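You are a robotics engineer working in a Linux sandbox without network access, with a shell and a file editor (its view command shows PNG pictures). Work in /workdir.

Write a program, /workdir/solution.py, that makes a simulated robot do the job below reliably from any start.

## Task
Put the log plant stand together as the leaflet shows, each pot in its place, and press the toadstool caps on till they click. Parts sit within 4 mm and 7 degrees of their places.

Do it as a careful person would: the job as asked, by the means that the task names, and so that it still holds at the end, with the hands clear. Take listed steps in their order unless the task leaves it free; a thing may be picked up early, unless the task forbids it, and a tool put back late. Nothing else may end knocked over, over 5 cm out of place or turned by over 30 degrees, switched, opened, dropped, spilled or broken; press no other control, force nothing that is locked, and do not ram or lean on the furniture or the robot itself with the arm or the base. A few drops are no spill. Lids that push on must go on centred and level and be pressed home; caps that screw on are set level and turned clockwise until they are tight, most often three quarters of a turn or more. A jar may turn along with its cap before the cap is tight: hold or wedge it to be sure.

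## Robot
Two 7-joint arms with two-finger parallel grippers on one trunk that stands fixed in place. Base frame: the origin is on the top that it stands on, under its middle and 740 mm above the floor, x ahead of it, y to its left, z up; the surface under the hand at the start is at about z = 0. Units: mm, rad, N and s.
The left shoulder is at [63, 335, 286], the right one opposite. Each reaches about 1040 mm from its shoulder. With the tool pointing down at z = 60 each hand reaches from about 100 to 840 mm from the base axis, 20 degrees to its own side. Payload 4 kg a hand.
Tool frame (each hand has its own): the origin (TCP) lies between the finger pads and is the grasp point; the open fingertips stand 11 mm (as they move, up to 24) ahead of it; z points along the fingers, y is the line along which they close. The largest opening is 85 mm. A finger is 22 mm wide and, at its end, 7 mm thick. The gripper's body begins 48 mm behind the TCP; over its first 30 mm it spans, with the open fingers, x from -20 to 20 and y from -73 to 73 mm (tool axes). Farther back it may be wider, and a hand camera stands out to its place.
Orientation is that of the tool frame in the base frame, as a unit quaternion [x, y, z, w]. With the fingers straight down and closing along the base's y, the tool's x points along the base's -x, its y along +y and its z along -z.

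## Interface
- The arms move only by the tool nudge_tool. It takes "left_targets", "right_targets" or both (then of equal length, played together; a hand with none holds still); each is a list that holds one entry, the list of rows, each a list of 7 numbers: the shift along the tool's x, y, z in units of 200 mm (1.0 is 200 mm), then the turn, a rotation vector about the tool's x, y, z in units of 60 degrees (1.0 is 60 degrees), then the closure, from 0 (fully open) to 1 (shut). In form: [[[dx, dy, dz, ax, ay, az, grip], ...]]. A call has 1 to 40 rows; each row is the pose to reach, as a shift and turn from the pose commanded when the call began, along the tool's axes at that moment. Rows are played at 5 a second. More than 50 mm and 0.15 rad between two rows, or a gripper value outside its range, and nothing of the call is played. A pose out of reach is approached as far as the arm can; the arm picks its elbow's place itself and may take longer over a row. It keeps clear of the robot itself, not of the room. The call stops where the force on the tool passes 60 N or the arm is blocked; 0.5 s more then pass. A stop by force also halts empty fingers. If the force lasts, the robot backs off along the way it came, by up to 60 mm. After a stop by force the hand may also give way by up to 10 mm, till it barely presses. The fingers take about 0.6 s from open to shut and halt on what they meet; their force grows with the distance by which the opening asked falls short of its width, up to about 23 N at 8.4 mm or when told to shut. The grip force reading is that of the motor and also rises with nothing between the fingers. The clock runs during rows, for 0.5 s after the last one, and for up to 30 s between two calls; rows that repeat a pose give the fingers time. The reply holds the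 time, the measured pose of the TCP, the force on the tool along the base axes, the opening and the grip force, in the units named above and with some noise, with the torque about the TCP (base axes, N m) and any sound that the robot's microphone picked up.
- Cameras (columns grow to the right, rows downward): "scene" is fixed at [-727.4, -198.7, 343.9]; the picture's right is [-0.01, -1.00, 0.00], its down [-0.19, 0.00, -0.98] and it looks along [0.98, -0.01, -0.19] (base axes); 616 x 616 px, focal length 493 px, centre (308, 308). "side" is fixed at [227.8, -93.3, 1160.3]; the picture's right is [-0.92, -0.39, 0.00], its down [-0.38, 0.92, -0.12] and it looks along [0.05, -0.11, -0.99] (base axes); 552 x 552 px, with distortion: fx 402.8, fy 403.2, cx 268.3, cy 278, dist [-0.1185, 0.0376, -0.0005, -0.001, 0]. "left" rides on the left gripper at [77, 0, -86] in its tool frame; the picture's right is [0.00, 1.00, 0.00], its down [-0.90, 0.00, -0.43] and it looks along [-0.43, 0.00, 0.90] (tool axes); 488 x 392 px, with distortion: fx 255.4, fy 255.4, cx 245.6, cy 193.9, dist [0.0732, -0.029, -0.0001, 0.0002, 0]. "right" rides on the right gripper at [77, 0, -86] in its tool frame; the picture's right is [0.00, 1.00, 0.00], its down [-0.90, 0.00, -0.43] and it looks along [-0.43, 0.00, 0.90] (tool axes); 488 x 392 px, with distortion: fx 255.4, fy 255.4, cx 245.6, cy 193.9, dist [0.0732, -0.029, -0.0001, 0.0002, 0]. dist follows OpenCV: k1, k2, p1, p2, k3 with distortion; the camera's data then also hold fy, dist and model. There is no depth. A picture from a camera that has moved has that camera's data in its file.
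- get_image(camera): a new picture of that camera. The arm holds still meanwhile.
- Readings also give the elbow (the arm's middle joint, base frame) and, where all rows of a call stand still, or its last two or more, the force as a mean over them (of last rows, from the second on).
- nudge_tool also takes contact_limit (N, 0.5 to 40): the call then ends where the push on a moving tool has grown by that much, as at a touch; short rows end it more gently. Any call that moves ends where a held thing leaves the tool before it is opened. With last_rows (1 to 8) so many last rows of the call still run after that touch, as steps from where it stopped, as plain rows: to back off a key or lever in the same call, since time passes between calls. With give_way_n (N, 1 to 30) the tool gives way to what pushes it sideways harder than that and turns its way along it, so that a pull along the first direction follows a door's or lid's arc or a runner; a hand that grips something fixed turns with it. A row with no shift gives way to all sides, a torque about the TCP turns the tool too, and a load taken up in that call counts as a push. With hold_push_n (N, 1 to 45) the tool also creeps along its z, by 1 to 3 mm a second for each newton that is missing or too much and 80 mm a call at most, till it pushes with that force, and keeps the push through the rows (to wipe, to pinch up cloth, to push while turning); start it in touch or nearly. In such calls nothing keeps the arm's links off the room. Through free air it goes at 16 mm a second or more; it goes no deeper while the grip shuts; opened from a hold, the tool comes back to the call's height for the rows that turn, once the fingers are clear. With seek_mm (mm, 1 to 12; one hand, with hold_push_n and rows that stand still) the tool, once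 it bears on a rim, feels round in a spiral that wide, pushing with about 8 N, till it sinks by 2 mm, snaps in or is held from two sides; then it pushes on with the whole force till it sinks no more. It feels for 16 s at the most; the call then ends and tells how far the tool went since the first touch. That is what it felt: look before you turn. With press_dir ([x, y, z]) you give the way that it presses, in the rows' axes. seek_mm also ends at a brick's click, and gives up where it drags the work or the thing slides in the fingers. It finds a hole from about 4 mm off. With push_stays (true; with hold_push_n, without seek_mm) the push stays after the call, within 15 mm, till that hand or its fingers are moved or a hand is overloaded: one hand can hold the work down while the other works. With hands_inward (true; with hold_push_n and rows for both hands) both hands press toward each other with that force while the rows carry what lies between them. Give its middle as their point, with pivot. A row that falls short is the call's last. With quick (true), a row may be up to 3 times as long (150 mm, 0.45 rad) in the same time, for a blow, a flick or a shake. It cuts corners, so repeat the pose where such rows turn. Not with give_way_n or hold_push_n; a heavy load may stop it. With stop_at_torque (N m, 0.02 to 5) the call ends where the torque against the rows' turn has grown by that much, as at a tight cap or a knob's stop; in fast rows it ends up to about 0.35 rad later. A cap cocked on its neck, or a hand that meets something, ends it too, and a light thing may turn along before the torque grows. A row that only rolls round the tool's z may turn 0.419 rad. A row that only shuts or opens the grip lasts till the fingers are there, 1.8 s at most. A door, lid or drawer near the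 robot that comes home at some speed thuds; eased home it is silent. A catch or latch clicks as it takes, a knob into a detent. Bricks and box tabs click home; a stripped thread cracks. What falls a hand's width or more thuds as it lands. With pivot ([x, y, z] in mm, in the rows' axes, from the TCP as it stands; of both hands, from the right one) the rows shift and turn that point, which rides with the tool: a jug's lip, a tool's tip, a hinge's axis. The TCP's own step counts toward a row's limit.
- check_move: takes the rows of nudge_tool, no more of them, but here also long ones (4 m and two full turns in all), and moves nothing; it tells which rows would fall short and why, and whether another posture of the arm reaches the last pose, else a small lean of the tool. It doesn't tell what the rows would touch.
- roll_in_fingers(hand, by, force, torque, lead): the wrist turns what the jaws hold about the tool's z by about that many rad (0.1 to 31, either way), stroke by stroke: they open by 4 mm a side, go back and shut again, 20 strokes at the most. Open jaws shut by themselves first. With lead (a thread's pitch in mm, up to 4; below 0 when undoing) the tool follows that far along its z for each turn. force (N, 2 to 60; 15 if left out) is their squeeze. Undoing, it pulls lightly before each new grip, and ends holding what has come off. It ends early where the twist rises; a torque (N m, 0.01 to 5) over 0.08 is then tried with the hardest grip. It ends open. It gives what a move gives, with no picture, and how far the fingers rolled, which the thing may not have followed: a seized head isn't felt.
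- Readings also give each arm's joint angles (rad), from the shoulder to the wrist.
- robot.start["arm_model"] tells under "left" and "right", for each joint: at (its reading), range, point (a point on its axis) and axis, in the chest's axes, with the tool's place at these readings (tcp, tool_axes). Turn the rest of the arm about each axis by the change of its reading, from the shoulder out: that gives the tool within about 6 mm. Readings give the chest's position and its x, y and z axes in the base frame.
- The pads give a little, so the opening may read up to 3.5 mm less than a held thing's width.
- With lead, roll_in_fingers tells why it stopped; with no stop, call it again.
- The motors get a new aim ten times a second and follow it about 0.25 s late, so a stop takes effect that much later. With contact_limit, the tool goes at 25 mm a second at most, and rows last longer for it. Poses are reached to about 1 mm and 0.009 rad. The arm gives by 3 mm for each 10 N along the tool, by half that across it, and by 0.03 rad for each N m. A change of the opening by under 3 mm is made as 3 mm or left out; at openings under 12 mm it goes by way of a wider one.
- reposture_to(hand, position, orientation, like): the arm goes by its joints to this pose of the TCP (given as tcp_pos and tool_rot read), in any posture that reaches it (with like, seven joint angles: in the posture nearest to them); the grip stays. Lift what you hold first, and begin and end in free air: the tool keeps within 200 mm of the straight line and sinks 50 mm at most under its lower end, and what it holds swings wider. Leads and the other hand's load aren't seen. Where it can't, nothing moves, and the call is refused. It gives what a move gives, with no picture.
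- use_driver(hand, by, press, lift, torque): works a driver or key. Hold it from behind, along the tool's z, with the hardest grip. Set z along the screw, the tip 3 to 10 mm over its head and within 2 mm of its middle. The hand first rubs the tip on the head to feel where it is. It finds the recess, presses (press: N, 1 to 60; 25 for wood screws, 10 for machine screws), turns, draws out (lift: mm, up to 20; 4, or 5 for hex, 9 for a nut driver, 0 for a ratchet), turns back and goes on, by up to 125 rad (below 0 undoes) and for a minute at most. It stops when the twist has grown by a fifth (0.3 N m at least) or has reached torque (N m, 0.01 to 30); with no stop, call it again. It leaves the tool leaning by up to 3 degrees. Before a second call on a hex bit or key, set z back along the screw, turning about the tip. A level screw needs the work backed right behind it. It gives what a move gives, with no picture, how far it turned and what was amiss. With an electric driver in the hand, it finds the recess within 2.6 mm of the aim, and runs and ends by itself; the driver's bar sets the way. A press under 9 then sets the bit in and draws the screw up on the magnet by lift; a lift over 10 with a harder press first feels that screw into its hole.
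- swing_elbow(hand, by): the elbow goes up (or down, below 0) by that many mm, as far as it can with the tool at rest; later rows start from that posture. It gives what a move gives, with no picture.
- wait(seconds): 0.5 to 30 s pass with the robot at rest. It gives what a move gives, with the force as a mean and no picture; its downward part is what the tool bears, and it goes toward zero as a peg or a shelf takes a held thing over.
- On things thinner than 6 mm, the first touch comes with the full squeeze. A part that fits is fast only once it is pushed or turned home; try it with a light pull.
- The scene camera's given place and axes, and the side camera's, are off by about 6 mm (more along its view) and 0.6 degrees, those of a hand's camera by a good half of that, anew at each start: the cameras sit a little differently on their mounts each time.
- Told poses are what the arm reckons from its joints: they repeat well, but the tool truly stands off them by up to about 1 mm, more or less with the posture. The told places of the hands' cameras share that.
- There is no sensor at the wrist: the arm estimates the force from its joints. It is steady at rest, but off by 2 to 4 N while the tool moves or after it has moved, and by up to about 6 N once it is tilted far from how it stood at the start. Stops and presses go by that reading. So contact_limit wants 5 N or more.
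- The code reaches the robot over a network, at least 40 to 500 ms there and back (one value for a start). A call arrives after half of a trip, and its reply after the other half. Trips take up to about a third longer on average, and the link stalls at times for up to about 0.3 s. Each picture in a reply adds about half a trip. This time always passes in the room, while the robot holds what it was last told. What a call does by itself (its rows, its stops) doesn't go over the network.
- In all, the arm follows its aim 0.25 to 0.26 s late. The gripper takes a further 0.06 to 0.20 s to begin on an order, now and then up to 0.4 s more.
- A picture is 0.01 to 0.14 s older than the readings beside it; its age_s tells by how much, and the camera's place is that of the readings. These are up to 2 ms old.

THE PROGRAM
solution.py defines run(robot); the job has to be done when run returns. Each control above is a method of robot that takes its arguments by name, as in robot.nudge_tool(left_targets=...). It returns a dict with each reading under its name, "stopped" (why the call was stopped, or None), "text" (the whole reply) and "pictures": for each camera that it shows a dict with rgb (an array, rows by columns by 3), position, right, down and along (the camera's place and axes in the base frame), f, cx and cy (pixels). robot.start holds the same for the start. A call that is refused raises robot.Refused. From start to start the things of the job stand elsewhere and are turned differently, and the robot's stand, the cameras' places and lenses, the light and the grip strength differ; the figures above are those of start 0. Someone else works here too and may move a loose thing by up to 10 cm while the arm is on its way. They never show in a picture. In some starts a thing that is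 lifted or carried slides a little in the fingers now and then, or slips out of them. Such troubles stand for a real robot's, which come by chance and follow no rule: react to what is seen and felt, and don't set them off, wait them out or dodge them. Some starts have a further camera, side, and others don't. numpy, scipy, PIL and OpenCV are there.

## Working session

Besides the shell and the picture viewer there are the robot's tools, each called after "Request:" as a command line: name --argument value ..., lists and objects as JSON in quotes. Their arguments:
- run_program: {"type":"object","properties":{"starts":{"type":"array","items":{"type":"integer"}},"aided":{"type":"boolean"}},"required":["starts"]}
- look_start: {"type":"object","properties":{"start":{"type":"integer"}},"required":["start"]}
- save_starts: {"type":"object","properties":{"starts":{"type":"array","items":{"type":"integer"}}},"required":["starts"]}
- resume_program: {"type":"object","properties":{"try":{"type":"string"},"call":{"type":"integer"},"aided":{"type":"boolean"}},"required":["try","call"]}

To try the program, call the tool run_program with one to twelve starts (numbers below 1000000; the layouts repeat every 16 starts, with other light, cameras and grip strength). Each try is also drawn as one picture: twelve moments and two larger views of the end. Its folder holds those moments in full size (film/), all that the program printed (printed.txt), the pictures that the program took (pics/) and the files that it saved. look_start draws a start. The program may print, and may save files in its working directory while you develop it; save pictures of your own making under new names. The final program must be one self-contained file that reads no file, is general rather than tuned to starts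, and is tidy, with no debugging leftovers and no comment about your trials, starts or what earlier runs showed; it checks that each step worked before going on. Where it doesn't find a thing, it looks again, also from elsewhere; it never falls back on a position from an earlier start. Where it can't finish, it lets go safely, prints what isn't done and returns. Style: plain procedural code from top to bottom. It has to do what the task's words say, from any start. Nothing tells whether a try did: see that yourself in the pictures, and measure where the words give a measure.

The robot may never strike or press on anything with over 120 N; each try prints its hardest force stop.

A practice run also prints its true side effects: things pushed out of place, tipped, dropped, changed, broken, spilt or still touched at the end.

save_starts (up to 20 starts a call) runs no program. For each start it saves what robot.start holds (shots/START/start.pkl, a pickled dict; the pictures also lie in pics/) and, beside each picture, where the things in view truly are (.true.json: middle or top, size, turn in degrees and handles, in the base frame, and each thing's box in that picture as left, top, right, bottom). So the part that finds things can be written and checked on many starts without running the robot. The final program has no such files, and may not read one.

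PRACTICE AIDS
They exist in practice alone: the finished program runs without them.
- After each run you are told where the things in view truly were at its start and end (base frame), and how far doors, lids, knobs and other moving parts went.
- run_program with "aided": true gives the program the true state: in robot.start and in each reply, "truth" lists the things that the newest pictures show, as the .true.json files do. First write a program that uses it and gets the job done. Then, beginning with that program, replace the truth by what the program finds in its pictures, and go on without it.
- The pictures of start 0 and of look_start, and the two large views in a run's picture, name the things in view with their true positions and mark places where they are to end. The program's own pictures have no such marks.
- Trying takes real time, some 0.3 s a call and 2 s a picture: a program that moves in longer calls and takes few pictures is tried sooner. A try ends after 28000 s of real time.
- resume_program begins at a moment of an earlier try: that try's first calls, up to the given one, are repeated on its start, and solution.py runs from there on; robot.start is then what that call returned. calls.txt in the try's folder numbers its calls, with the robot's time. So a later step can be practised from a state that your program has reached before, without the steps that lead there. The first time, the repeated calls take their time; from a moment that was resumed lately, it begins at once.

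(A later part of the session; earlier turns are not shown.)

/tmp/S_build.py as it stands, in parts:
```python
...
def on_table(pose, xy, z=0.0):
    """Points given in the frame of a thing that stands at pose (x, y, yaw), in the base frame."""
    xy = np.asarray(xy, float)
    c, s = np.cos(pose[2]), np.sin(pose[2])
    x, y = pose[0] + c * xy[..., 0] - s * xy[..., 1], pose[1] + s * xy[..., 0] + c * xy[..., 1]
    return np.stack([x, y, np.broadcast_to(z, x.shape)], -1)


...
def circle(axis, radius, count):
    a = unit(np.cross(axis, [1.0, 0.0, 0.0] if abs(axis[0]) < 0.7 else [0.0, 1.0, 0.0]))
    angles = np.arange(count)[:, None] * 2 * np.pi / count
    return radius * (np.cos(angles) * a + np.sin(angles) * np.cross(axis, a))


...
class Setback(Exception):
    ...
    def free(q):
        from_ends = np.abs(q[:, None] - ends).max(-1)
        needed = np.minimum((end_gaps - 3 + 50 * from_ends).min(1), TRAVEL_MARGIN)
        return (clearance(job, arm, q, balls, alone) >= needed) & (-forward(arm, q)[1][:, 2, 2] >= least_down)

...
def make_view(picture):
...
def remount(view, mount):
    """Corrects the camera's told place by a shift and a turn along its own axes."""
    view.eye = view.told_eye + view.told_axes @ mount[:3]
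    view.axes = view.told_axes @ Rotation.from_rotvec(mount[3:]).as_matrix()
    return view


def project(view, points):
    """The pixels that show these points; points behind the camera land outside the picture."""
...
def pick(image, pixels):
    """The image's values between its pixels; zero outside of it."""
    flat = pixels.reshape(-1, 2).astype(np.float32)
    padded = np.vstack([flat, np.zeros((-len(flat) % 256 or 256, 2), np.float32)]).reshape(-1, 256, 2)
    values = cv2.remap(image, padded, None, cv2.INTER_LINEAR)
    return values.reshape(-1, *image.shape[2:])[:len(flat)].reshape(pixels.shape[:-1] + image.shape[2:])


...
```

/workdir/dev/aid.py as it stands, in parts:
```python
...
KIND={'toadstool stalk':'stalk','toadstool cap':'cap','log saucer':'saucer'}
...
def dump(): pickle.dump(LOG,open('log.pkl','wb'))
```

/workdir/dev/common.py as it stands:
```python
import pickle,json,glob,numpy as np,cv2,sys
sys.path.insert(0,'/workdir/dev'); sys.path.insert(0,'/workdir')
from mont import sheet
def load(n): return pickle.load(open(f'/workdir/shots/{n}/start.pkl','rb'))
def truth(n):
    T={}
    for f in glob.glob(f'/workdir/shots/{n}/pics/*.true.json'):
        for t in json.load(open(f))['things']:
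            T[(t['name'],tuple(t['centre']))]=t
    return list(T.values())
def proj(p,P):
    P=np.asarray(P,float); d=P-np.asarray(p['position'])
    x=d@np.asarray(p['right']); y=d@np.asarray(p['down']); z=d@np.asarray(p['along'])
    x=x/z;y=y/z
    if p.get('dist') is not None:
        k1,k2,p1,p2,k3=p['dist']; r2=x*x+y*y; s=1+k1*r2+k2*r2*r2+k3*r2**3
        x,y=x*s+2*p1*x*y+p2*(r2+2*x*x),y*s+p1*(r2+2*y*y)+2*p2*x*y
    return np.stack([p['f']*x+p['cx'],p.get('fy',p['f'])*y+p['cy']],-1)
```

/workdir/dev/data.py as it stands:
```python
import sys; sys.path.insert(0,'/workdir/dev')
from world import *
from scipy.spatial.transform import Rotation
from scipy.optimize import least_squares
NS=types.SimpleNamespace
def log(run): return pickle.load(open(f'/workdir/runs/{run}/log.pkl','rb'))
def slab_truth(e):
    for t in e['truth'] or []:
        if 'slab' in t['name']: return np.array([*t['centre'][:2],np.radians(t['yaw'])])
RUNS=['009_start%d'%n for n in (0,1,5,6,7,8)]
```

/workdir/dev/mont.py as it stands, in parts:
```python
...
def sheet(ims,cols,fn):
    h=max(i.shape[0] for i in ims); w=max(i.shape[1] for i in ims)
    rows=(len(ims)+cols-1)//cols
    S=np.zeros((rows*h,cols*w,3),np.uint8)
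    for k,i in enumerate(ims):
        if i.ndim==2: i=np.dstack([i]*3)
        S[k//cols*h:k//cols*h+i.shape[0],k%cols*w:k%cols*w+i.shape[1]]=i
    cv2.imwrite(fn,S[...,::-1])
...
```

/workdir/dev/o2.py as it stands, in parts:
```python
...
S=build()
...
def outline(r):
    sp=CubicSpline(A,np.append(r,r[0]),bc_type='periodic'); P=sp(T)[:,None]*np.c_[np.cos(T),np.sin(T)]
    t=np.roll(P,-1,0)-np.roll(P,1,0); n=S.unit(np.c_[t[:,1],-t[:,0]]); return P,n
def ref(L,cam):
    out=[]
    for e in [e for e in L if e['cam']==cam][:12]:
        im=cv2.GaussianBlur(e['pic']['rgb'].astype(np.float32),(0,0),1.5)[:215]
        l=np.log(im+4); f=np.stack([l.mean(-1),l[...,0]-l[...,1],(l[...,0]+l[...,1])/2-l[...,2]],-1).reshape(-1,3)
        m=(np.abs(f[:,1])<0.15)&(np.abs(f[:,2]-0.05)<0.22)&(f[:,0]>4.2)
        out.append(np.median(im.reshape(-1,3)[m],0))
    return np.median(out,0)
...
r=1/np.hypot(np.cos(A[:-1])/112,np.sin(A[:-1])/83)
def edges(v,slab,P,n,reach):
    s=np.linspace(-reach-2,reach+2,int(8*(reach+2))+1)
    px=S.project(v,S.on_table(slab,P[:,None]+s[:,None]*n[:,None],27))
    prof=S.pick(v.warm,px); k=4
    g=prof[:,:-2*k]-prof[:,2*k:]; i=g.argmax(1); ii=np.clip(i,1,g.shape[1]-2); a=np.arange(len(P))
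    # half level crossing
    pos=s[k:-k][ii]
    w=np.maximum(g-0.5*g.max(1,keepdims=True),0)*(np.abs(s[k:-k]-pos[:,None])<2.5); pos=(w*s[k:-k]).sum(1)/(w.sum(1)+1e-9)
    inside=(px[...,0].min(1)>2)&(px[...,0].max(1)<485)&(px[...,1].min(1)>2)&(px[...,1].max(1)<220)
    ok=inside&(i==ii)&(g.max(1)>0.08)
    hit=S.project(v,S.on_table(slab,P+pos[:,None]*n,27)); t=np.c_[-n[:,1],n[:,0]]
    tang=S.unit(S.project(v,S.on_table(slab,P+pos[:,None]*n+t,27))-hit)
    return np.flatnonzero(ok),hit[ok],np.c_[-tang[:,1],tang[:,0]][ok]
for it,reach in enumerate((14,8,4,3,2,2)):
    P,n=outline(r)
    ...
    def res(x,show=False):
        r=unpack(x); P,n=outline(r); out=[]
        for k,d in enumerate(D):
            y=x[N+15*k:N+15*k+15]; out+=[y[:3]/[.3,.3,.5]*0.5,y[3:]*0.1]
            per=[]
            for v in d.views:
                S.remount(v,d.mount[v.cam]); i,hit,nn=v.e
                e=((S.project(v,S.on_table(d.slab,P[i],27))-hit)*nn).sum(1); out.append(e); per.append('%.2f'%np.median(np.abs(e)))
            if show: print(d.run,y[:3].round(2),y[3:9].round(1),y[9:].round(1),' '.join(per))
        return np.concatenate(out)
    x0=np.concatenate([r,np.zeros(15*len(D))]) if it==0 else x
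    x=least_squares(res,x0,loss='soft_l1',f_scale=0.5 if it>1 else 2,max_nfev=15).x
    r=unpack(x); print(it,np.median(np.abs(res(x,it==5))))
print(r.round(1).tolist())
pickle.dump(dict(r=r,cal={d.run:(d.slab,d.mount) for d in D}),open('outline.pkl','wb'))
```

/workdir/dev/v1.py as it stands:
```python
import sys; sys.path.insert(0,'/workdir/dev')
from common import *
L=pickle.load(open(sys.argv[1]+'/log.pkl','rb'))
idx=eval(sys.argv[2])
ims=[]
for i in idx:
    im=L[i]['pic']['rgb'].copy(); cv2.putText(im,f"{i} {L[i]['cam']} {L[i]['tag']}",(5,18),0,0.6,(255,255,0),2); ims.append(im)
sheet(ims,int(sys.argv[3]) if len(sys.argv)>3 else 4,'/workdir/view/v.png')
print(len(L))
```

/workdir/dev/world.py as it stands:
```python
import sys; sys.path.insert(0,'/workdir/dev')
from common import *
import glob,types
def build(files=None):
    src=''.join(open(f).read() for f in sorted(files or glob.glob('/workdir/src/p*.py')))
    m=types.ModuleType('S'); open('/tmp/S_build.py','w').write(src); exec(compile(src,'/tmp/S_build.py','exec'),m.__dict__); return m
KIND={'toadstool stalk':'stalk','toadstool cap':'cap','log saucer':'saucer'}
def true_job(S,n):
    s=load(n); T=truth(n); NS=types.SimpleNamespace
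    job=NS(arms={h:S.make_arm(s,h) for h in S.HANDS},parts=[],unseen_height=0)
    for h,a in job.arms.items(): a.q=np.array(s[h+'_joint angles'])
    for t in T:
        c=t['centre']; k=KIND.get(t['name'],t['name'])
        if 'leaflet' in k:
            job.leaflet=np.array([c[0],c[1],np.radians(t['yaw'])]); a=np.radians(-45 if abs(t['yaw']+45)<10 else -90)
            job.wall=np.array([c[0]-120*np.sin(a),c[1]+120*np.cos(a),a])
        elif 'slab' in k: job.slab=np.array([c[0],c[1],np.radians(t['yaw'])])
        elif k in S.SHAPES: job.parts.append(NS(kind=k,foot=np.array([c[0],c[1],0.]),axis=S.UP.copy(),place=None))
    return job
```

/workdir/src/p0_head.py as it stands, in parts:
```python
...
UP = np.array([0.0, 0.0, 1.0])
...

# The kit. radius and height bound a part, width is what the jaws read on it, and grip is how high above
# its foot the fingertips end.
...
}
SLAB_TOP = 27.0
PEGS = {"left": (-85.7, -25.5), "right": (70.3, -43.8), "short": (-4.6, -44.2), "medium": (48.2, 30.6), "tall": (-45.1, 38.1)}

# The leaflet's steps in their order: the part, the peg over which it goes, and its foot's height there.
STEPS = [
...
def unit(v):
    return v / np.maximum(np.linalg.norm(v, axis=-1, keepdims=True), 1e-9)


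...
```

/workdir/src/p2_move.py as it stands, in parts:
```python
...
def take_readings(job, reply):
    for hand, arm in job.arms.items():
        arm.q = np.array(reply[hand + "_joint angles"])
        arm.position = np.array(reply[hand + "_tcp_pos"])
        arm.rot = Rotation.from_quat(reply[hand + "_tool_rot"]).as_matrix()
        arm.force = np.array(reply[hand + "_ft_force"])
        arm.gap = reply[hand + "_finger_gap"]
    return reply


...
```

View /workdir/view/v.png

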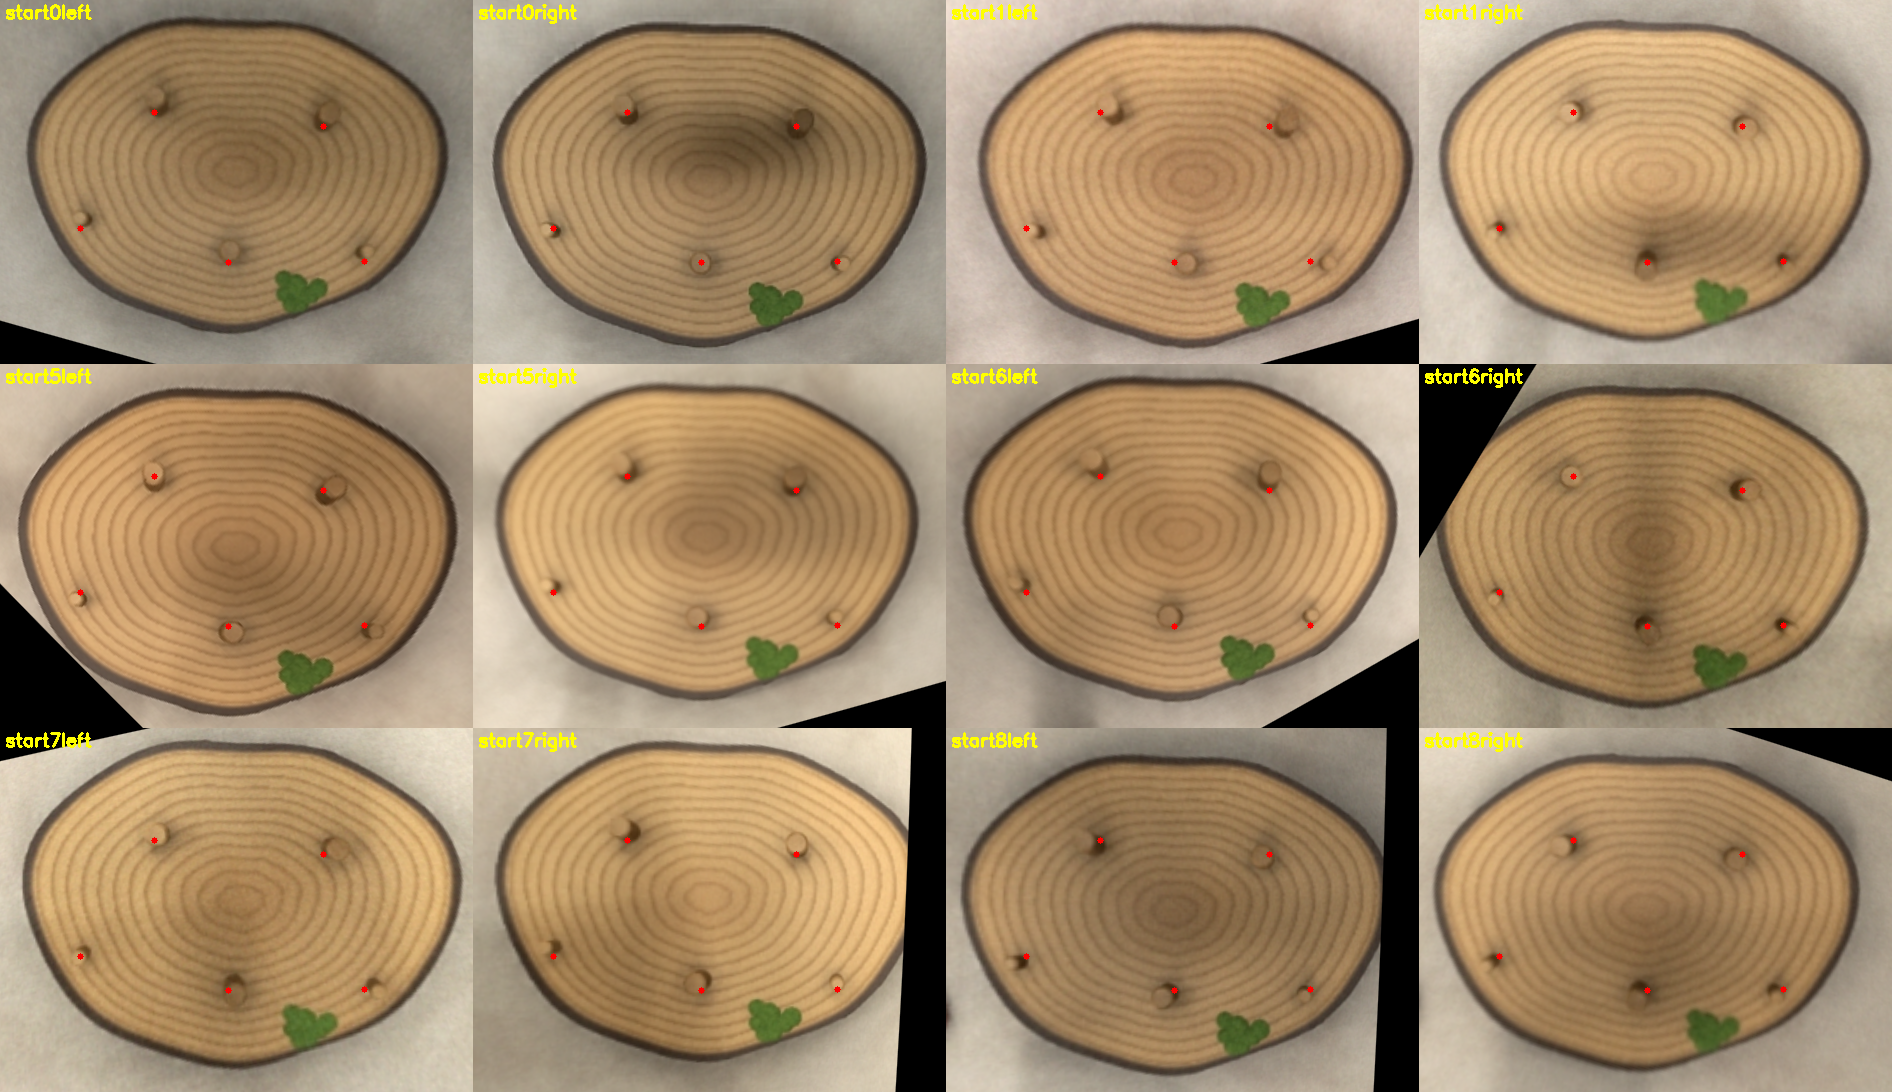

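```bash
cd /workdir/dev && python3 - <<'E'
s=open('o2.py').read()
s=s.replace("enumerate((14,8,4,3,2,2))","enumerate((16,12,10,6,4,2,2))")
s=s.replace("out+=[y[:3]/[.3,.3,.5]*0.5,y[3:]*0.1]","out+=[y[:3]/[.3,.3,.5]*0.5,y[3:]*0.1]")
s=s.replace("    x=least_squares(res,x0,loss='soft_l1',f_scale=0.5 if it>1 else 2,max_nfev=15).x\n","""    free=np.ones(len(x0),bool)
    if it<2: free[N:]=False
    elif it<4:
        for k in range(len(D)): free[N+15*k:N+15*k+3]=False
    def sub(z):
        x=x0.copy(); x[free]=z; return res(x)
    x=x0.copy(); x[free]=least_squares(sub,x0[free],loss='soft_l1',f_scale=0.5 if it>2 else 3,max_nfev=15).x
""").replace("it==5","it==6")
open('o2.py','w').write(s)
E
time python3 o2.py
```

```text
0 2.4043913769101453
1 2.446116948546118
2 0.6896988876553987
3 0.611900010260334
4 0.5493930659856855
5 0.5349412450192836
009_start0 [ 0.14  0.18 -7.26] [-2.2 -1.3 -8.2 -0.   1.2  1.1] [ 0.5  1.2  1.7  0.3 -1.3  6.9] 0.48 0.27 0.62 1.15 0.35 0.88 0.45 0.35 0.80 0.69 0.22 0.90
009_start1 [-0.12 -0.56  0.72] [  7.5   3.2   4.6   0.7   4.4 -19.1] [  1.    5.    2.5   5.4   4.5 -17.8] 0.60 0.39 1.18 0.88 0.24 1.73 0.40 0.57 0.80 0.90 0.64 1.70
009_start5 [ 0.29 -0.79 -4.99] [ 0.1  4.3  5.9  3.8  1.5 -0.2] [-6.9  0.1 -5.1  1.5  7.3  2.4] 0.39 0.24 0.49 0.48 0.83 1.02 0.76 1.11 0.19
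009_start6 [-0.17 -0.2   2.32] [  1.3  -6.6  -0.2  -2.5   5.3 -23.7] [ -7.2   0.9   1.7  -0.1  12.  -15. ] 0.32 0.21 0.31 0.27 0.27 0.74 1.27 0.70 1.51 1.08 0.65
009_start7 [-0.1  -0.4  -2.41] [ -3.9   5.1   7.9   4.6   3.  -10.4] [ 0.4 -1.8 -2.3 -4.2  7.3 -9.9] 0.51 0.38 0.85 0.34 0.65 2.01 0.55 0.62 1.38 0.65 1.12 0.79
009_start8 [-0.83  0.26  1.55] [  0.1  -1.9  -2.   -0.3   2.7 -23.6] [  2.9   0.6  -3.9   2.8   6.  -20.8] 0.16 0.31 0.35 0.67 0.81 0.23 0.23 0.37 0.65 0.30 0.90 0.35
6 0.5265960922058169
[110.3, 113.2, 112.9, 107.7, 101.1, 95.4, 91.9, 89.0, 85.0, 82.7, 83.6, 87.6, 92.6, 96.7, 100.7, 106.0, 111.4, 114.9, 113.6, 109.1, 104.6, 100.8, 96.7, 91.6, 86.8, 84.3, 83.9, 83.8, 83.1, 82.5, 85.6, 87.0, 91.5, 96.6, 100.2, 105.0]
real	0m33.074s
user	0m41.465s
sys	0m0.337s
```

```bash
cd /workdir/dev && cat > o4.py <<'E'
exec(open('o2.py').read().split('D=[]')[0])
from scipy.sparse import lil_matrix
D=[]
for run in RUNS:
    L=log(run); d=NS(run=run,views=[],mount={c:np.zeros(6) for c in S.HANDS})
    W={c:ref(L,c) for c in S.HANDS}
    for e in L[:24]:
        if e['tag'] in('cal','survey','stalk hover') and slab_truth(e) is not None:
            v=S.make_view(e['pic']); v.cam=e['cam']; b=v.rgb/W[v.cam]; v.warm=cv2.GaussianBlur(b[...,0]-b[...,2],(0,0),0.8).astype(np.float32)
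            v.warm[225:]=0; d.truth=slab_truth(e); v.own=np.zeros(6); v.age=e['pic'].get('age_s'); v.tag=e['tag']
            px=S.project(v,S.on_table(d.truth,100*np.c_[np.cos(T),np.sin(T)],27))
            if ((px[:,0]>0)&(px[:,0]<488)&(px[:,1]>0)&(px[:,1]<220)).mean()>0.45: d.views.append(v)
    d.slab=d.truth.copy(); D.append(d)
r=pickle.load(open('outline.pkl','rb'))['r']
exec('def edges'+open('o2.py').read().split('def edges')[1].split('for it,')[0])
SC=np.array([1,1,1,.003,.003,.003])
for it,reach in enumerate((12,8,5,3,2,2,2,2,2,2,2,2)):
    P,n=outline(r)
    rows=[]
    for d in D:
        for v in d.views: S.remount(v,d.mount[v.cam]+v.own); v.e=edges(v,d.slab,P,n,reach)
        def res(y,rr=None):
            PP=P if rr is None else outline(rr)[0]
            d.slab=d.truth+y[:3]*[1,1,.01]; d.mount={'left':y[3:9]*SC,'right':y[9:15]*SC}
            out=[y[:3]/[.3,.3,.5],y[3:15]/np.tile([3.5,3.5,3.5,2.5,2.5,2.5],2),y[15:]/0.5]
            for k,v in enumerate(d.views):
                v.own=y[15+6*k:21+6*k]*SC
                S.remount(v,d.mount[v.cam]+v.own); i,hit,nn=v.e
                e=((S.project(v,S.on_table(d.slab,PP[i],27))-hit)*nn).sum(1); v.res=e
                out.append(e/np.sqrt(np.sqrt(1+(e/(0.4 if it>1 else 3))**2))/0.8)
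            return np.concatenate(out)
        d.y=getattr(d,'y',np.zeros(15+6*len(d.views)))
        sol=least_squares(res,d.y,max_nfev=6); d.y=sol.x
        f=res(d.y); Jr=np.array([(res(d.y,r+0.01*np.eye(N)[j])-f)/0.01 for j in range(N)]).T; res(d.y)
        Q,_=np.linalg.qr(sol.jac); rows.append((Jr-Q@(Q.T@Jr),f-Q@(Q.T@f)))
    if it>0:
        dr=-np.linalg.lstsq(np.vstack([a for a,b in rows]),np.concatenate([b for a,b in rows]),rcond=None)[0]; r=r+dr; print(it,np.abs(dr).max().round(2))
np.set_printoptions(linewidth=200,suppress=True)
for d in D:
    print(d.run,d.y[:3].round(2),d.y[3:9].round(1),d.y[9:15].round(1))
    for v in d.views[:0 if d is not D[1] else 99]: print('   ',v.cam,v.tag,v.age,v.eye[2].round(),(v.own/SC).round(1),len(v.res),np.median(np.abs(v.res)).round(2))
print((np.array([v.own/SC for d in D for v in d.views]).std(0)).round(2))
print(r.round(1).tolist())
pickle.dump(dict(r=r,cal={d.run:(d.slab,d.mount) for d in D}),open('outline2.pkl','wb'))
E
time python3 o4.py
```

```text
1 2.34
2 0.33
3 0.26
4 0.07
5 0.05
6 0.02
7 0.05
8 0.02
9 0.02
10 0.02
11 0.02
009_start0 [ 0.23  0.08 -0.06] [-1.   0.6 -8.5  2.1  0.5 -1. ] [ 0.1  1.   0.4 -0.   1.   0.7]
009_start1 [ 0.13 -0.25  0.07] [ 5.5  2.2  3.3 -1.   0.2  1.2] [ 1.   1.   0.3  0.4 -0.7 -0.2]
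    left survey 0.114 377.0 [-0.2 -0.3  0.3  0.3 -0.2 -0. ] 136 0.14
    right survey 0.084 380.0 [ 0.1  0.   0.1 -0.1  0.   0.1] 60 0.14
    left cal 0.086 298.0 [ 0.4 -0.3 -0.4  0.3  0.4  0.1] 140 0.15
    left cal 0.094 299.0 [ 0.5  0.4  0.  -0.4  0.4  0.1] 109 0.14
    left cal 0.112 298.0 [-0.6  0.3  0.2 -0.3 -0.5 -0.1] 125 0.16
    right cal 0.099 300.0 [-0.2 -0.4 -0.3  0.4 -0.2 -0.1] 138 0.14
    right cal 0.086 300.0 [ 0.4 -0.2 -0.1  0.2  0.4  0. ] 126 0.17
    right cal 0.111 299.0 [-0.2  0.5  0.3 -0.5 -0.2 -0. ] 141 0.16
009_start5 [ 0.27 -0.16  0.07] [-0.6  1.7  3.7  0.5  2.   2. ] [ 1.1  0.7 -6.3  1.5 -1.3  0.2]
009_start6 [-0.01  0.4   0.29] [-0.5 -2.9 -0.6  1.1  1.3  2.1] [-0.6  0.5 -0.1 -0.1 -0.6  2.7]
009_start7 [-0.13 -0.09 -0.42] [-3.2  1.2  5.5  0.  -1.2  1.5] [ 1.9  2.3 -2.3  0.3  2.8  0.2]
009_start8 [-0.27  0.12  0.14] [-2.1 -0.4 -2.6  1.3 -1.2  0.5] [ 1.7  0.5 -4.8  2.2  1.5  0.9]
[0.41 0.3  0.26 0.31 0.39 0.12]
[111.7, 113.8, 111.9, 105.7, 99.1, 94.1, 91.2, 87.9, 84.2, 82.9, 84.8, 89.5, 94.4, 98.3, 102.8, 108.2, 113.3, 115.6, 112.9, 108.2, 104.1, 100.3, 95.9, 90.7, 86.4, 84.6, 84.4, 84.1, 83.2, 83.2, 86.3, 88.6, 93.7, 98.3, 101.8, 107.2]
real	0m22.828s
user	0m43.859s
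sys	0m0.208s
```

```bash
cd /workdir/dev && sed -i 's/mean()>0.45/mean()>0.22/' o4.py && python3 o4.py | tail -22; cd ..; python3 - <<'E'
import pickle
L=pickle.load(open('runs/009_start7/log.pkl','rb'))
print([(i,e['cam'][0],e['tag']) for i,e in enumerate(L) if i>55])
E
```

```text
    right survey 0.115 380.0 [-0.1 -0.1 -0.1  0.2 -0.2  0.1] 44 0.13
    right survey 0.103 379.0 [-0.   0.2  0.  -0.2  0.  -0.2] 31 0.12
    left survey 0.112 378.0 [-0.1 -0.1 -0.   0.1 -0.1  0.1] 34 0.2
    left cal 0.086 298.0 [ 0.4 -0.3 -0.5  0.3  0.4  0.1] 140 0.16
    left cal 0.094 298.0 [ 0.5  0.4  0.  -0.4  0.5  0.1] 109 0.15
    left cal 0.112 298.0 [-0.6  0.5  0.2 -0.4 -0.5 -0.2] 126 0.15
    left cal 0.099 168.0 [-0.6  0.2  0.1 -0.1 -0.4 -0.1] 51 0.14
    left cal 0.117 168.0 [-0.2  0.2  0.1 -0.2 -0.1 -0. ] 49 0.16
    left cal 0.105 168.0 [ 0.5 -0.6 -0.2  0.3  0.3  0.1] 45 0.14
    right cal 0.099 299.0 [-0.  -0.4 -0.1  0.3 -0.  -0.1] 138 0.14
    right cal 0.086 299.0 [ 0.5 -0.1  0.1  0.1  0.5  0.1] 125 0.15
    right cal 0.111 299.0 [-0.2  0.5  0.5 -0.4 -0.1  0. ] 141 0.18
    right cal 0.099 170.0 [-0.7  0.3 -0.  -0.1 -0.4 -0.2] 55 0.13
    right cal 0.088 169.0 [ 0.5  0.5  0.2 -0.3  0.3  0. ] 57 0.19
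    right cal 0.102 169.0 [-0.2 -0.7 -0.5  0.5 -0.1  0.1] 50 0.18
    left stalk hover 0.109 181.0 [ 0.2  0.2  0.2 -0.1  0.1  0. ] 32 0.11
009_start5 [ 0.25 -0.32 -0.11] [-0.   2.4  4.8  1.6  1.1  3.3] [-0.7  0.2 -5.8  1.4 -0.   0.9]
009_start6 [0.02 0.41 0.36] [-0.8 -5.2 -0.3 -1.   1.5  1.4] [-2.8  0.4  0.6  0.3  1.   2.8]
009_start7 [-0.21 -0.19 -0.53] [-4.2  2.1  6.4  1.  -0.6  2.1] [ 1.7  1.6 -1.7 -0.   2.7  0.9]
009_start8 [-0.32  0.21  0.21] [-1.7 -0.9 -2.   1.  -1.5  0.3] [ 1.4  0.5 -4.4  2.2  1.9  1.2]
[0.44 0.32 0.24 0.27 0.34 0.12]
[111.6, 113.7, 111.7, 105.5, 98.9, 93.9, 90.9, 87.7, 83.9, 82.6, 84.6, 89.2, 94.1, 98.0, 102.4, 107.9, 113.0, 115.3, 112.5, 107.9, 103.7, 100.0, 95.6, 90.4, 86.2, 84.4, 84.2, 84.0, 83.0, 83.2, 86.2, 88.4, 93.6, 98.1, 101.7, 107.1]
[(56, 'l', 'tall log open'), (57, 'l', 'tall log shut'), (58, 'l', 'tall log held'), (59, 'l', 'tall log over'), (60, 'l', 'tall log after'), (61, 'l', 'saucer hover'), (62, 'l', 'saucer open'), (63, 'l', 'saucer shut'), (64, 'l', 'saucer held'), (65, 'l', 'saucer over'), (66, 'l', 'saucer after'), (67, 'r', 'saucer hover'), (68, 'r', 'saucer open'), (69, 'r', 'saucer shut'), (70, 'r', 'saucer held'), (71, 'r', 'saucer over'), (72, 'r', 'saucer after'), (73, 'r', 'saucer hover'), (74, 'r', 'saucer open'), (75, 'r', 'saucer shut'), (76, 's', 'after drop'), (77, 'l', 'after drop'), (78, 'r', 'after drop'), (79, 's', 'after drop'), (80, 'r', 'saucer hover'), (81, 'r', 'saucer open'), (82, 'r', 'saucer shut'), (83, 'r', 'saucer held'), (84, 'r', 'saucer over'), (85, 'r', 'saucer after'), (86, 'r', 'blue pot hover'), (87, 'r', 'blue pot open'), (88, 'r', 'blue pot shut'), (89, 'r', 'blue pot held'), (90, 'r', 'blue pot over'), (91, 'r', 'blue pot after'), (92, 'r', 'white pot hover'), (93, 'r', 'white pot open'),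 (94, 'r', 'white pot shut'), (95, 's', 'after drop'), (96, 'l', 'after drop'), (97, 'r', 'after drop'), (98, 's', 'after drop'), (99, 'r', 'orange pot hover'), (100, 'r', 'orange pot open'), (101, 'r', 'orange pot shut'), (102, 's', 'after drop'), (103, 'l', 'after drop'), (104, 'r', 'after drop'), (105, 's', 'after drop'), (106, 'r', 'orange pot hover'), (107, 'r', 'orange pot open'), (108, 'r', 'orange pot shut'), (109, 'r', 'orange pot held'), (110, 'r', 'orange pot over'), (111, 'r', 'orange pot after')]
```

```bash
cd /workdir && python3 dev/v1.py runs/009_start7 "[57,58,60,63,64,70,71,72,88,89,90,91,94,97,110,111]" 4
```

```text
112
```

View /workdir/view/v.png

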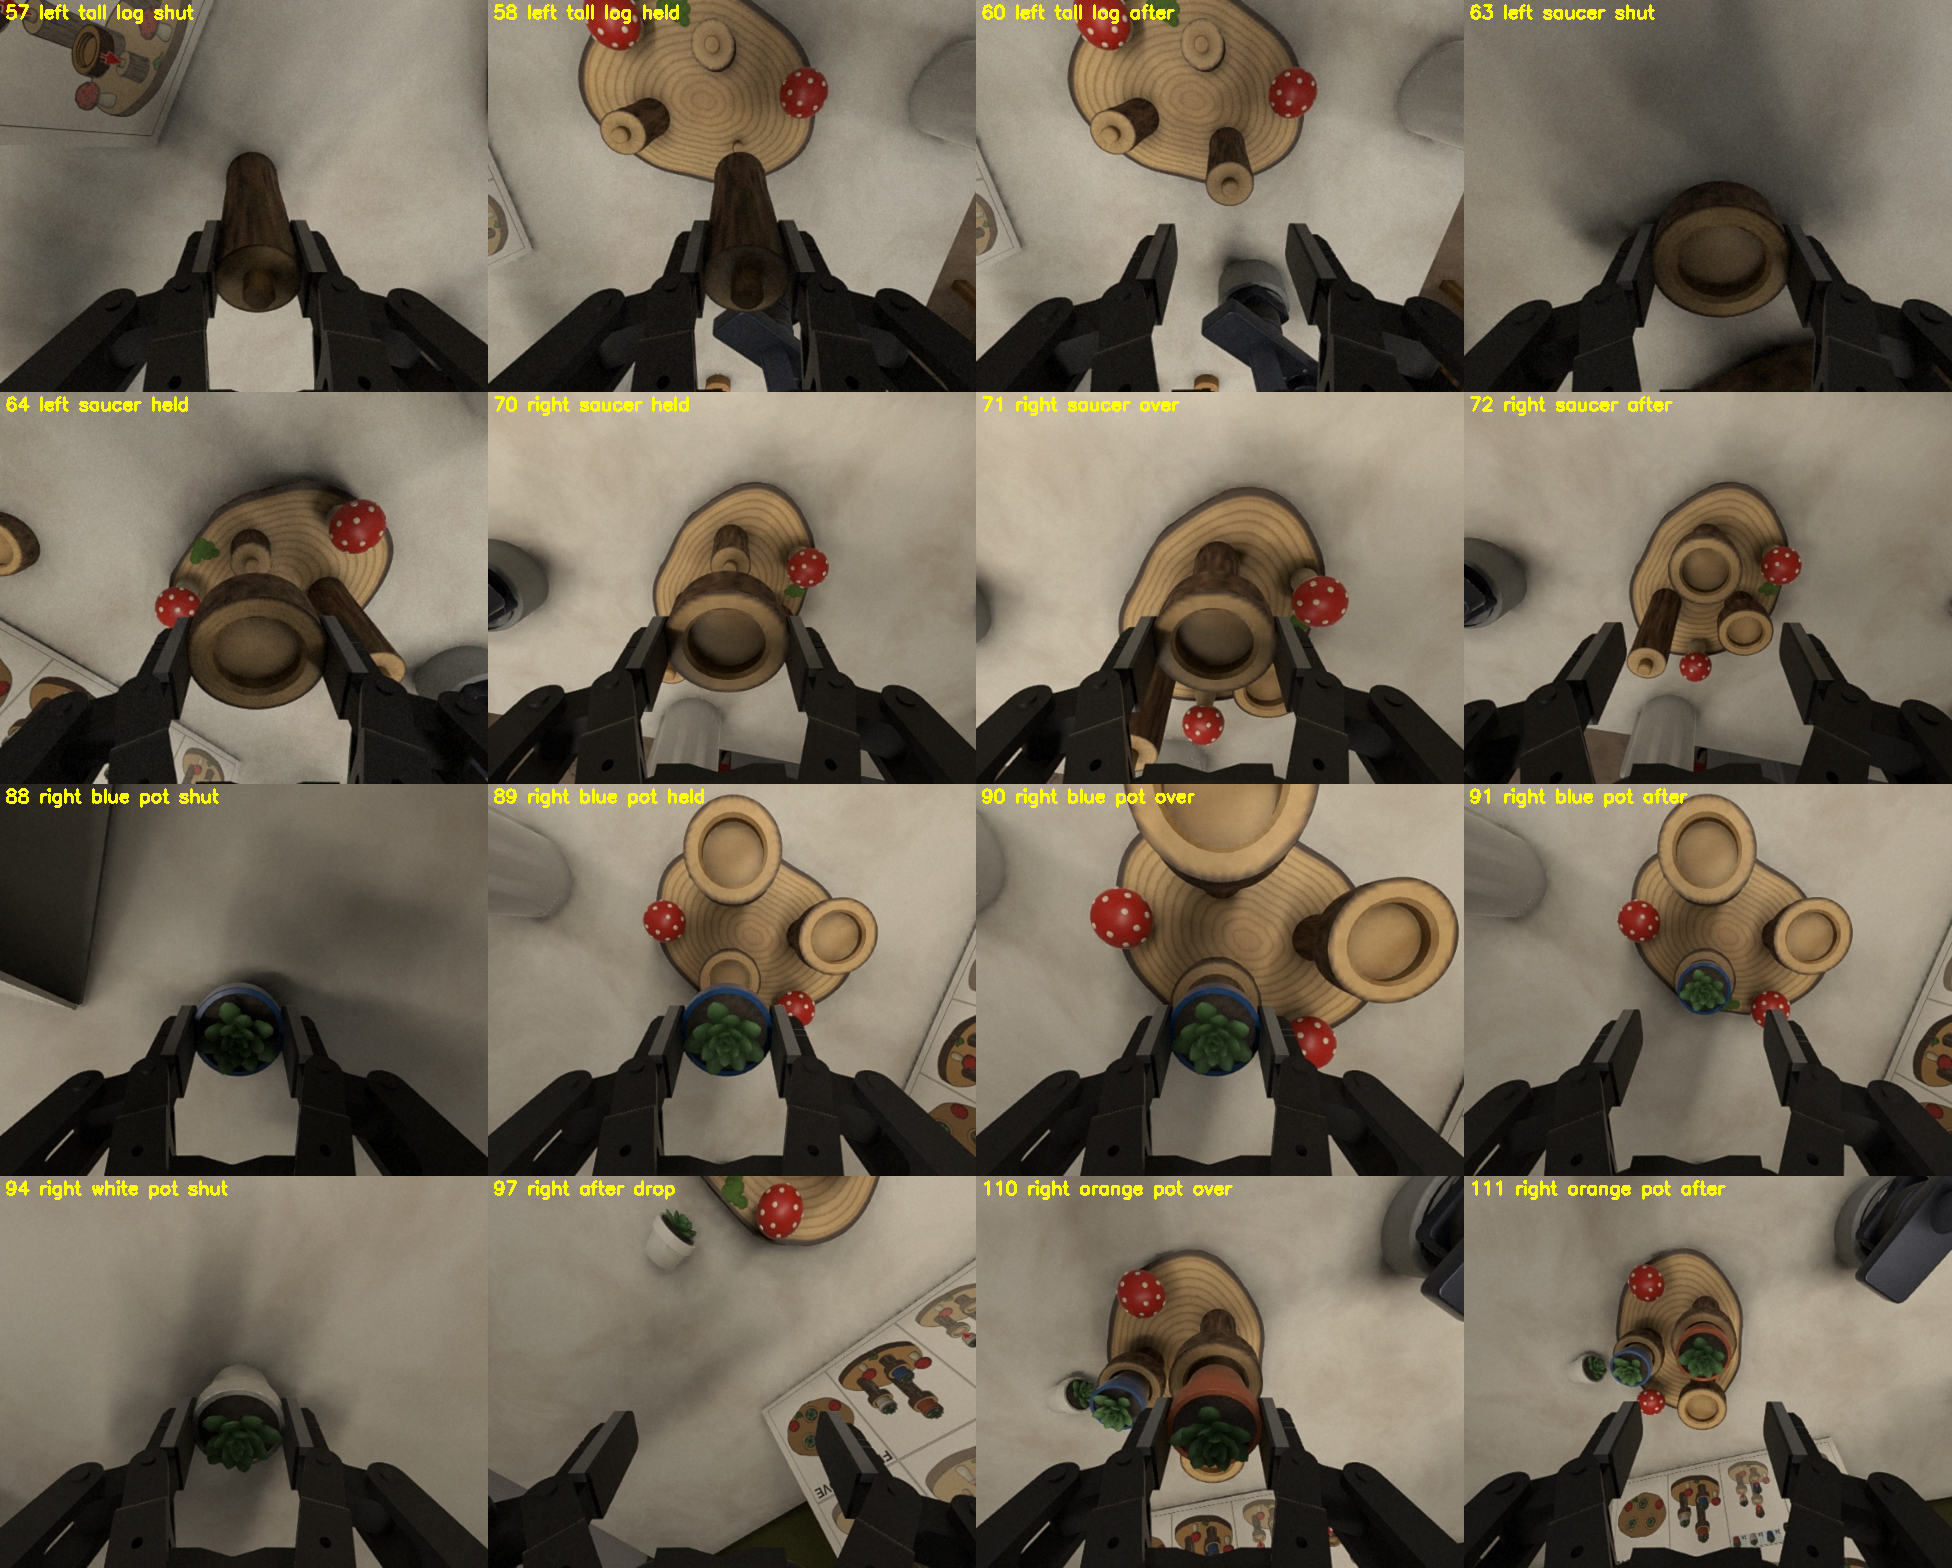

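```bash
cd /workdir && python3 - <<'E'
s=open('src/p0_head.py').read()
a=s.index('# The kit.'); b=s.index('SLAB_TOP =')
s=s[:a]+'''

def log_profile(height):
    return [(18, 0, "tan"), (17.2, height, "bark"), (6, height, "tan"), (6, height + 9, "tan"), (0, height + 9, "tan")]


def pot_profile(colour):
    return [(16, 0, colour), (19.5, 26, colour), (21.7, 27, colour), (21.7, 38, colour), (19.3, 38, colour),
            (16, 42, "plant"), (9, 47, "plant"), (0, 49, "plant")]


# The kit. A profile runs from the middle of a part's foot to its top: radius, height and colour up to there.
# width is what the jaws read on the part, and grip is how high above its foot the fingertips end.
SHAPES = {
    "stalk": dict(radius=11, height=44, width=21, grip=3, profile=[
        (10.3, 0, "cream"), (10.8, 5, "cream"), (10, 13, "cream"), (8, 24, "cream"), (7.3, 36, "cream"),
        (3.5, 36, "cream"), (3.5, 44, "cream"), (0, 44, "cream")]),
    "cap": dict(radius=19.5, height=20, width=38, grip=1, profile=[
        (18, 0, "cream"), (19.2, 3, "red"), (18.3, 7, "red"), (16, 12, "red"), (12, 16.3, "red"), (6.5, 19, "red"),
        (0, 20, "red")]),
    "short log": dict(radius=18.5, height=49, width=35, grip=14, profile=log_profile(40)),
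    "medium log": dict(radius=18.5, height=84, width=35, grip=45, profile=log_profile(75)),
    "tall log": dict(radius=18.5, height=119, width=35, grip=80, profile=log_profile(110)),
    "saucer": dict(radius=29.5, height=22, width=57.5, grip=3, profile=[
        (28.7, 0, "tan"), (28.7, 22, "bark"), (20, 22, "tan"), (17.5, 19.5, "tan"), (17.5, 14, "tan"), (0, 14, "tan")]),
    "blue pot": dict(radius=22.5, height=50, width=43.5, grip=22, profile=pot_profile("blue")),
    "white pot": dict(radius=22.5, height=50, width=43.5, grip=22, profile=pot_profile("white")),
    "orange pot": dict(radius=22.5, height=50, width=43.5, grip=22, profile=pot_profile("orange")),
}

# The slab in its own frame: where its pale wood meets the bark (every 10 degrees), its leaf and its pegs.
SLAB_RADII = [111.6, 113.7, 111.7, 105.5, 98.9, 93.9, 90.9, 87.7, 83.9, 82.6, 84.6, 89.2, 94.1, 98.0, 102.4, 107.9,
              113.0, 115.3, 112.5, 107.9, 103.7, 100.0, 95.6, 90.4, 86.2, 84.4, 84.2, 84.0, 83.0, 83.2, 86.2, 88.4,
              93.6, 98.1, 101.7, 107.1]
SLAB_LEAF = (36, -66)
'''+s[b:]
open('src/p0_head.py','w').write(s)
E
cat > src/p3b_model.py <<'E'


# ---------------------------------------------------------------- how the parts look

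def make_model(profile):
    """Points on a part's faces and rims, its profile's slopes, and a mask of its inside by radius and height."""
    corners = np.array([(0, 0)] + [corner[:2] for corner in profile], float)
    runs = np.diff(corners, axis=0)
    normals = unit(runs[:, ::-1] * [1, -1])
    faces, rims, slopes = [], [], []
    for i, (_, _, colour) in enumerate(profile):
        length = np.linalg.norm(runs[i])
        count = int(np.ceil(length / 2.5))
        for r, z in corners[i] + runs[i] * (np.arange(count)[:, None] + 0.5) / count:
            slopes.append((r, z, *normals[i]))
            out = ring(max(3, int(r * 1.8)), len(slopes))
            area = 2 * np.pi * r * length / count / len(out)
            faces += [(*(r * o + z * UP), *(normals[i, 0] * o + normals[i, 1] * UP), area, CLASSES.index(colour)) for o in out]
        r, z = corners[i + 1]
        if r > 0 and (normals[i] @ normals[i + 1] < 0.8 or colour != profile[i + 1][2] or r == corners[:, 0].max()):
            rims += [(*(r * o + z * UP), *np.cross(UP, o)) for o in ring(int(r * 2.5))]
    solid = cv2.fillPoly(np.zeros((500, 130), np.uint8), [np.int32(corners * 4)], 1)
    solid = cv2.erode(solid, np.ones((5, 5), np.uint8)) * (np.arange(500) > 2)[:, None]
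    faces = np.random.default_rng(0).permutation(np.array(faces))
    return SimpleNamespace(faces=faces, rims=np.array(rims), slopes=np.array(slopes), solid=np.float32(solid))


def ring(count, phase=0.0):
    angles = phase + np.arange(count) * 2 * np.pi / count
    return np.column_stack([np.cos(angles), np.sin(angles), 0 * angles])


def frames_of(axes):
    """Rotations whose third columns are these axes."""
    first = unit(np.cross(axes, np.where(np.abs(axes[..., 2:]) > 0.7, [0.0, 1.0, 0.0], UP)))
    return np.stack([first, np.cross(axes, first), axes], -1)


def in_sight(model, points, eye):
    """Which of these points of a part the part itself doesn't hide from the eye; all in the part's frame."""
    way = points[:, None] + unit(eye - points)[:, None] * np.geomspace(1.5, 60, 14)[:, None]
    return pick(model.solid, 4 * np.stack([np.hypot(way[..., 0], way[..., 1]), way[..., 2]], -1)).max(1) < 0.5


def outlines(model, eye):
    """Points on the edges that a part shows to the eye, and the way that each edge runs; in the part's frame."""
    r, z, out, up = model.slopes.T
    cosine = (out * r - up * (eye[2] - z)) / (out * np.hypot(*eye[:2]) + 1e-9)
    edges = [model.rims]
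    for sign in (1, -1):
        angle = np.arctan2(eye[1], eye[0]) + sign * np.arccos(np.clip(cosine, -1, 1))
        points = np.column_stack([r * np.cos(angle), r * np.sin(angle), z])
        normals = np.column_stack([out * np.cos(angle), out * np.sin(angle), up])
        edges.append(np.hstack([points, unit(np.cross(normals, eye - points))])[np.abs(cosine) < 1])
    edges = np.vstack(edges)
    edges = edges[in_sight(model, edges[:, :3], eye)]
    return edges[:, :3], edges[:, 3:]
E
cat >> src/p0_head.py <<'E'
E
python3 - <<'E'
s=open('/workdir/src/p0_head.py').read()
s=s.replace('''# The leaflet's steps in their order''','''CLASSES = ["tan", "bark", "red", "cream", "blue", "orange", "white", "plant"]

# The leaflet's steps in their order''')
open('/workdir/src/p0_head.py','w').write(s)
E
cat >> dev/data.py <<'E'
CAL=pickle.load(open('/workdir/dev/outline2.pkl','rb'))['cal']
def white(L,cam):
    out=[]
    for e in [e for e in L if e['cam']==cam][:12]:
        im=cv2.GaussianBlur(e['pic']['rgb'].astype(np.float32),(0,0),1.5)[:215]
        l=np.log(im+4); f=np.stack([l.mean(-1),l[...,0]-l[...,1],(l[...,0]+l[...,1])/2-l[...,2]],-1).reshape(-1,3)
        m=(np.abs(f[:,1])<0.15)&(np.abs(f[:,2]-0.05)<0.22)&(f[:,0]>4.2)
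        if m.any(): out.append(np.median(im.reshape(-1,3)[m],0))
    return np.median(out,0)
def true_parts(S,e):
    out=[]
    for t in e['truth'] or []:
        k=KIND.get(t['name'],t['name'])
        if k in S.SHAPES and t['tilt']<3:
            out.append(NS(kind=k,foot=np.array([*t['centre'][:2],t['foot_top_z'][0]]),axis=S.UP.copy(),place=None))
    return out
E
cat > dev/m1.py <<'E'
from data import *
S=build(); M={k:S.make_model(v['profile']) for k,v in S.SHAPES.items()}
run=sys.argv[1]; L=log(run); ims=[]
for i in eval(sys.argv[2]):
    e=L[i]; v=S.remount(S.make_view(e['pic']),CAL[run][1][e['cam']])
    P=true_parts(S,e); tcp=np.array(e['read'][e['cam']+'_tcp_pos'])
    p=min(P,key=lambda p:np.linalg.norm(p.foot[:2]-tcp[:2]))
    c=S.project(v,p.foot+S.UP*S.SHAPES[p.kind]['height']/2); Z=3.5; H=68
    im=cv2.warpAffine(np.clip((v.rgb/255)**0.7*300,0,255).astype(np.uint8),np.array([[Z,0,(H-c[0])*Z],[0,Z,(H-c[1])*Z]]),(int(2*H*Z),int(2*H*Z)),flags=cv2.INTER_CUBIC)
    pts,_=S.outlines(M[p.kind],v.eye-p.foot)
    for q in (S.project(v,pts+p.foot)-c+H)*Z: cv2.circle(im,tuple(np.int32(q*16)),16,(0,255,255),-1,cv2.LINE_AA,4)
    cv2.putText(im,f"{i} {e['tag']}",(5,18),0,.6,(255,255,0),2); ims.append(im)
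sheet(ims,4,'/workdir/view/v.png')
E
cd dev; python3 -c "
from data import *
print([(i,e['tag']) for i,e in enumerate(log('009_start1')) if 'open' in e['tag']])"; python3 m1.py 009_start1 "[21,27,33,39,45,51,57,63,69,81,87,93]"
```

```text
[(21, 'stalk open'), (27, 'stalk open'), (33, 'cap open'), (39, 'cap open'), (45, 'short log open'), (51, 'medium log open'), (57, 'tall log open'), (63, 'saucer open'), (69, 'saucer open'), (75, 'saucer open'), (81, 'blue pot open'), (87, 'white pot open'), (93, 'orange pot open')]
```

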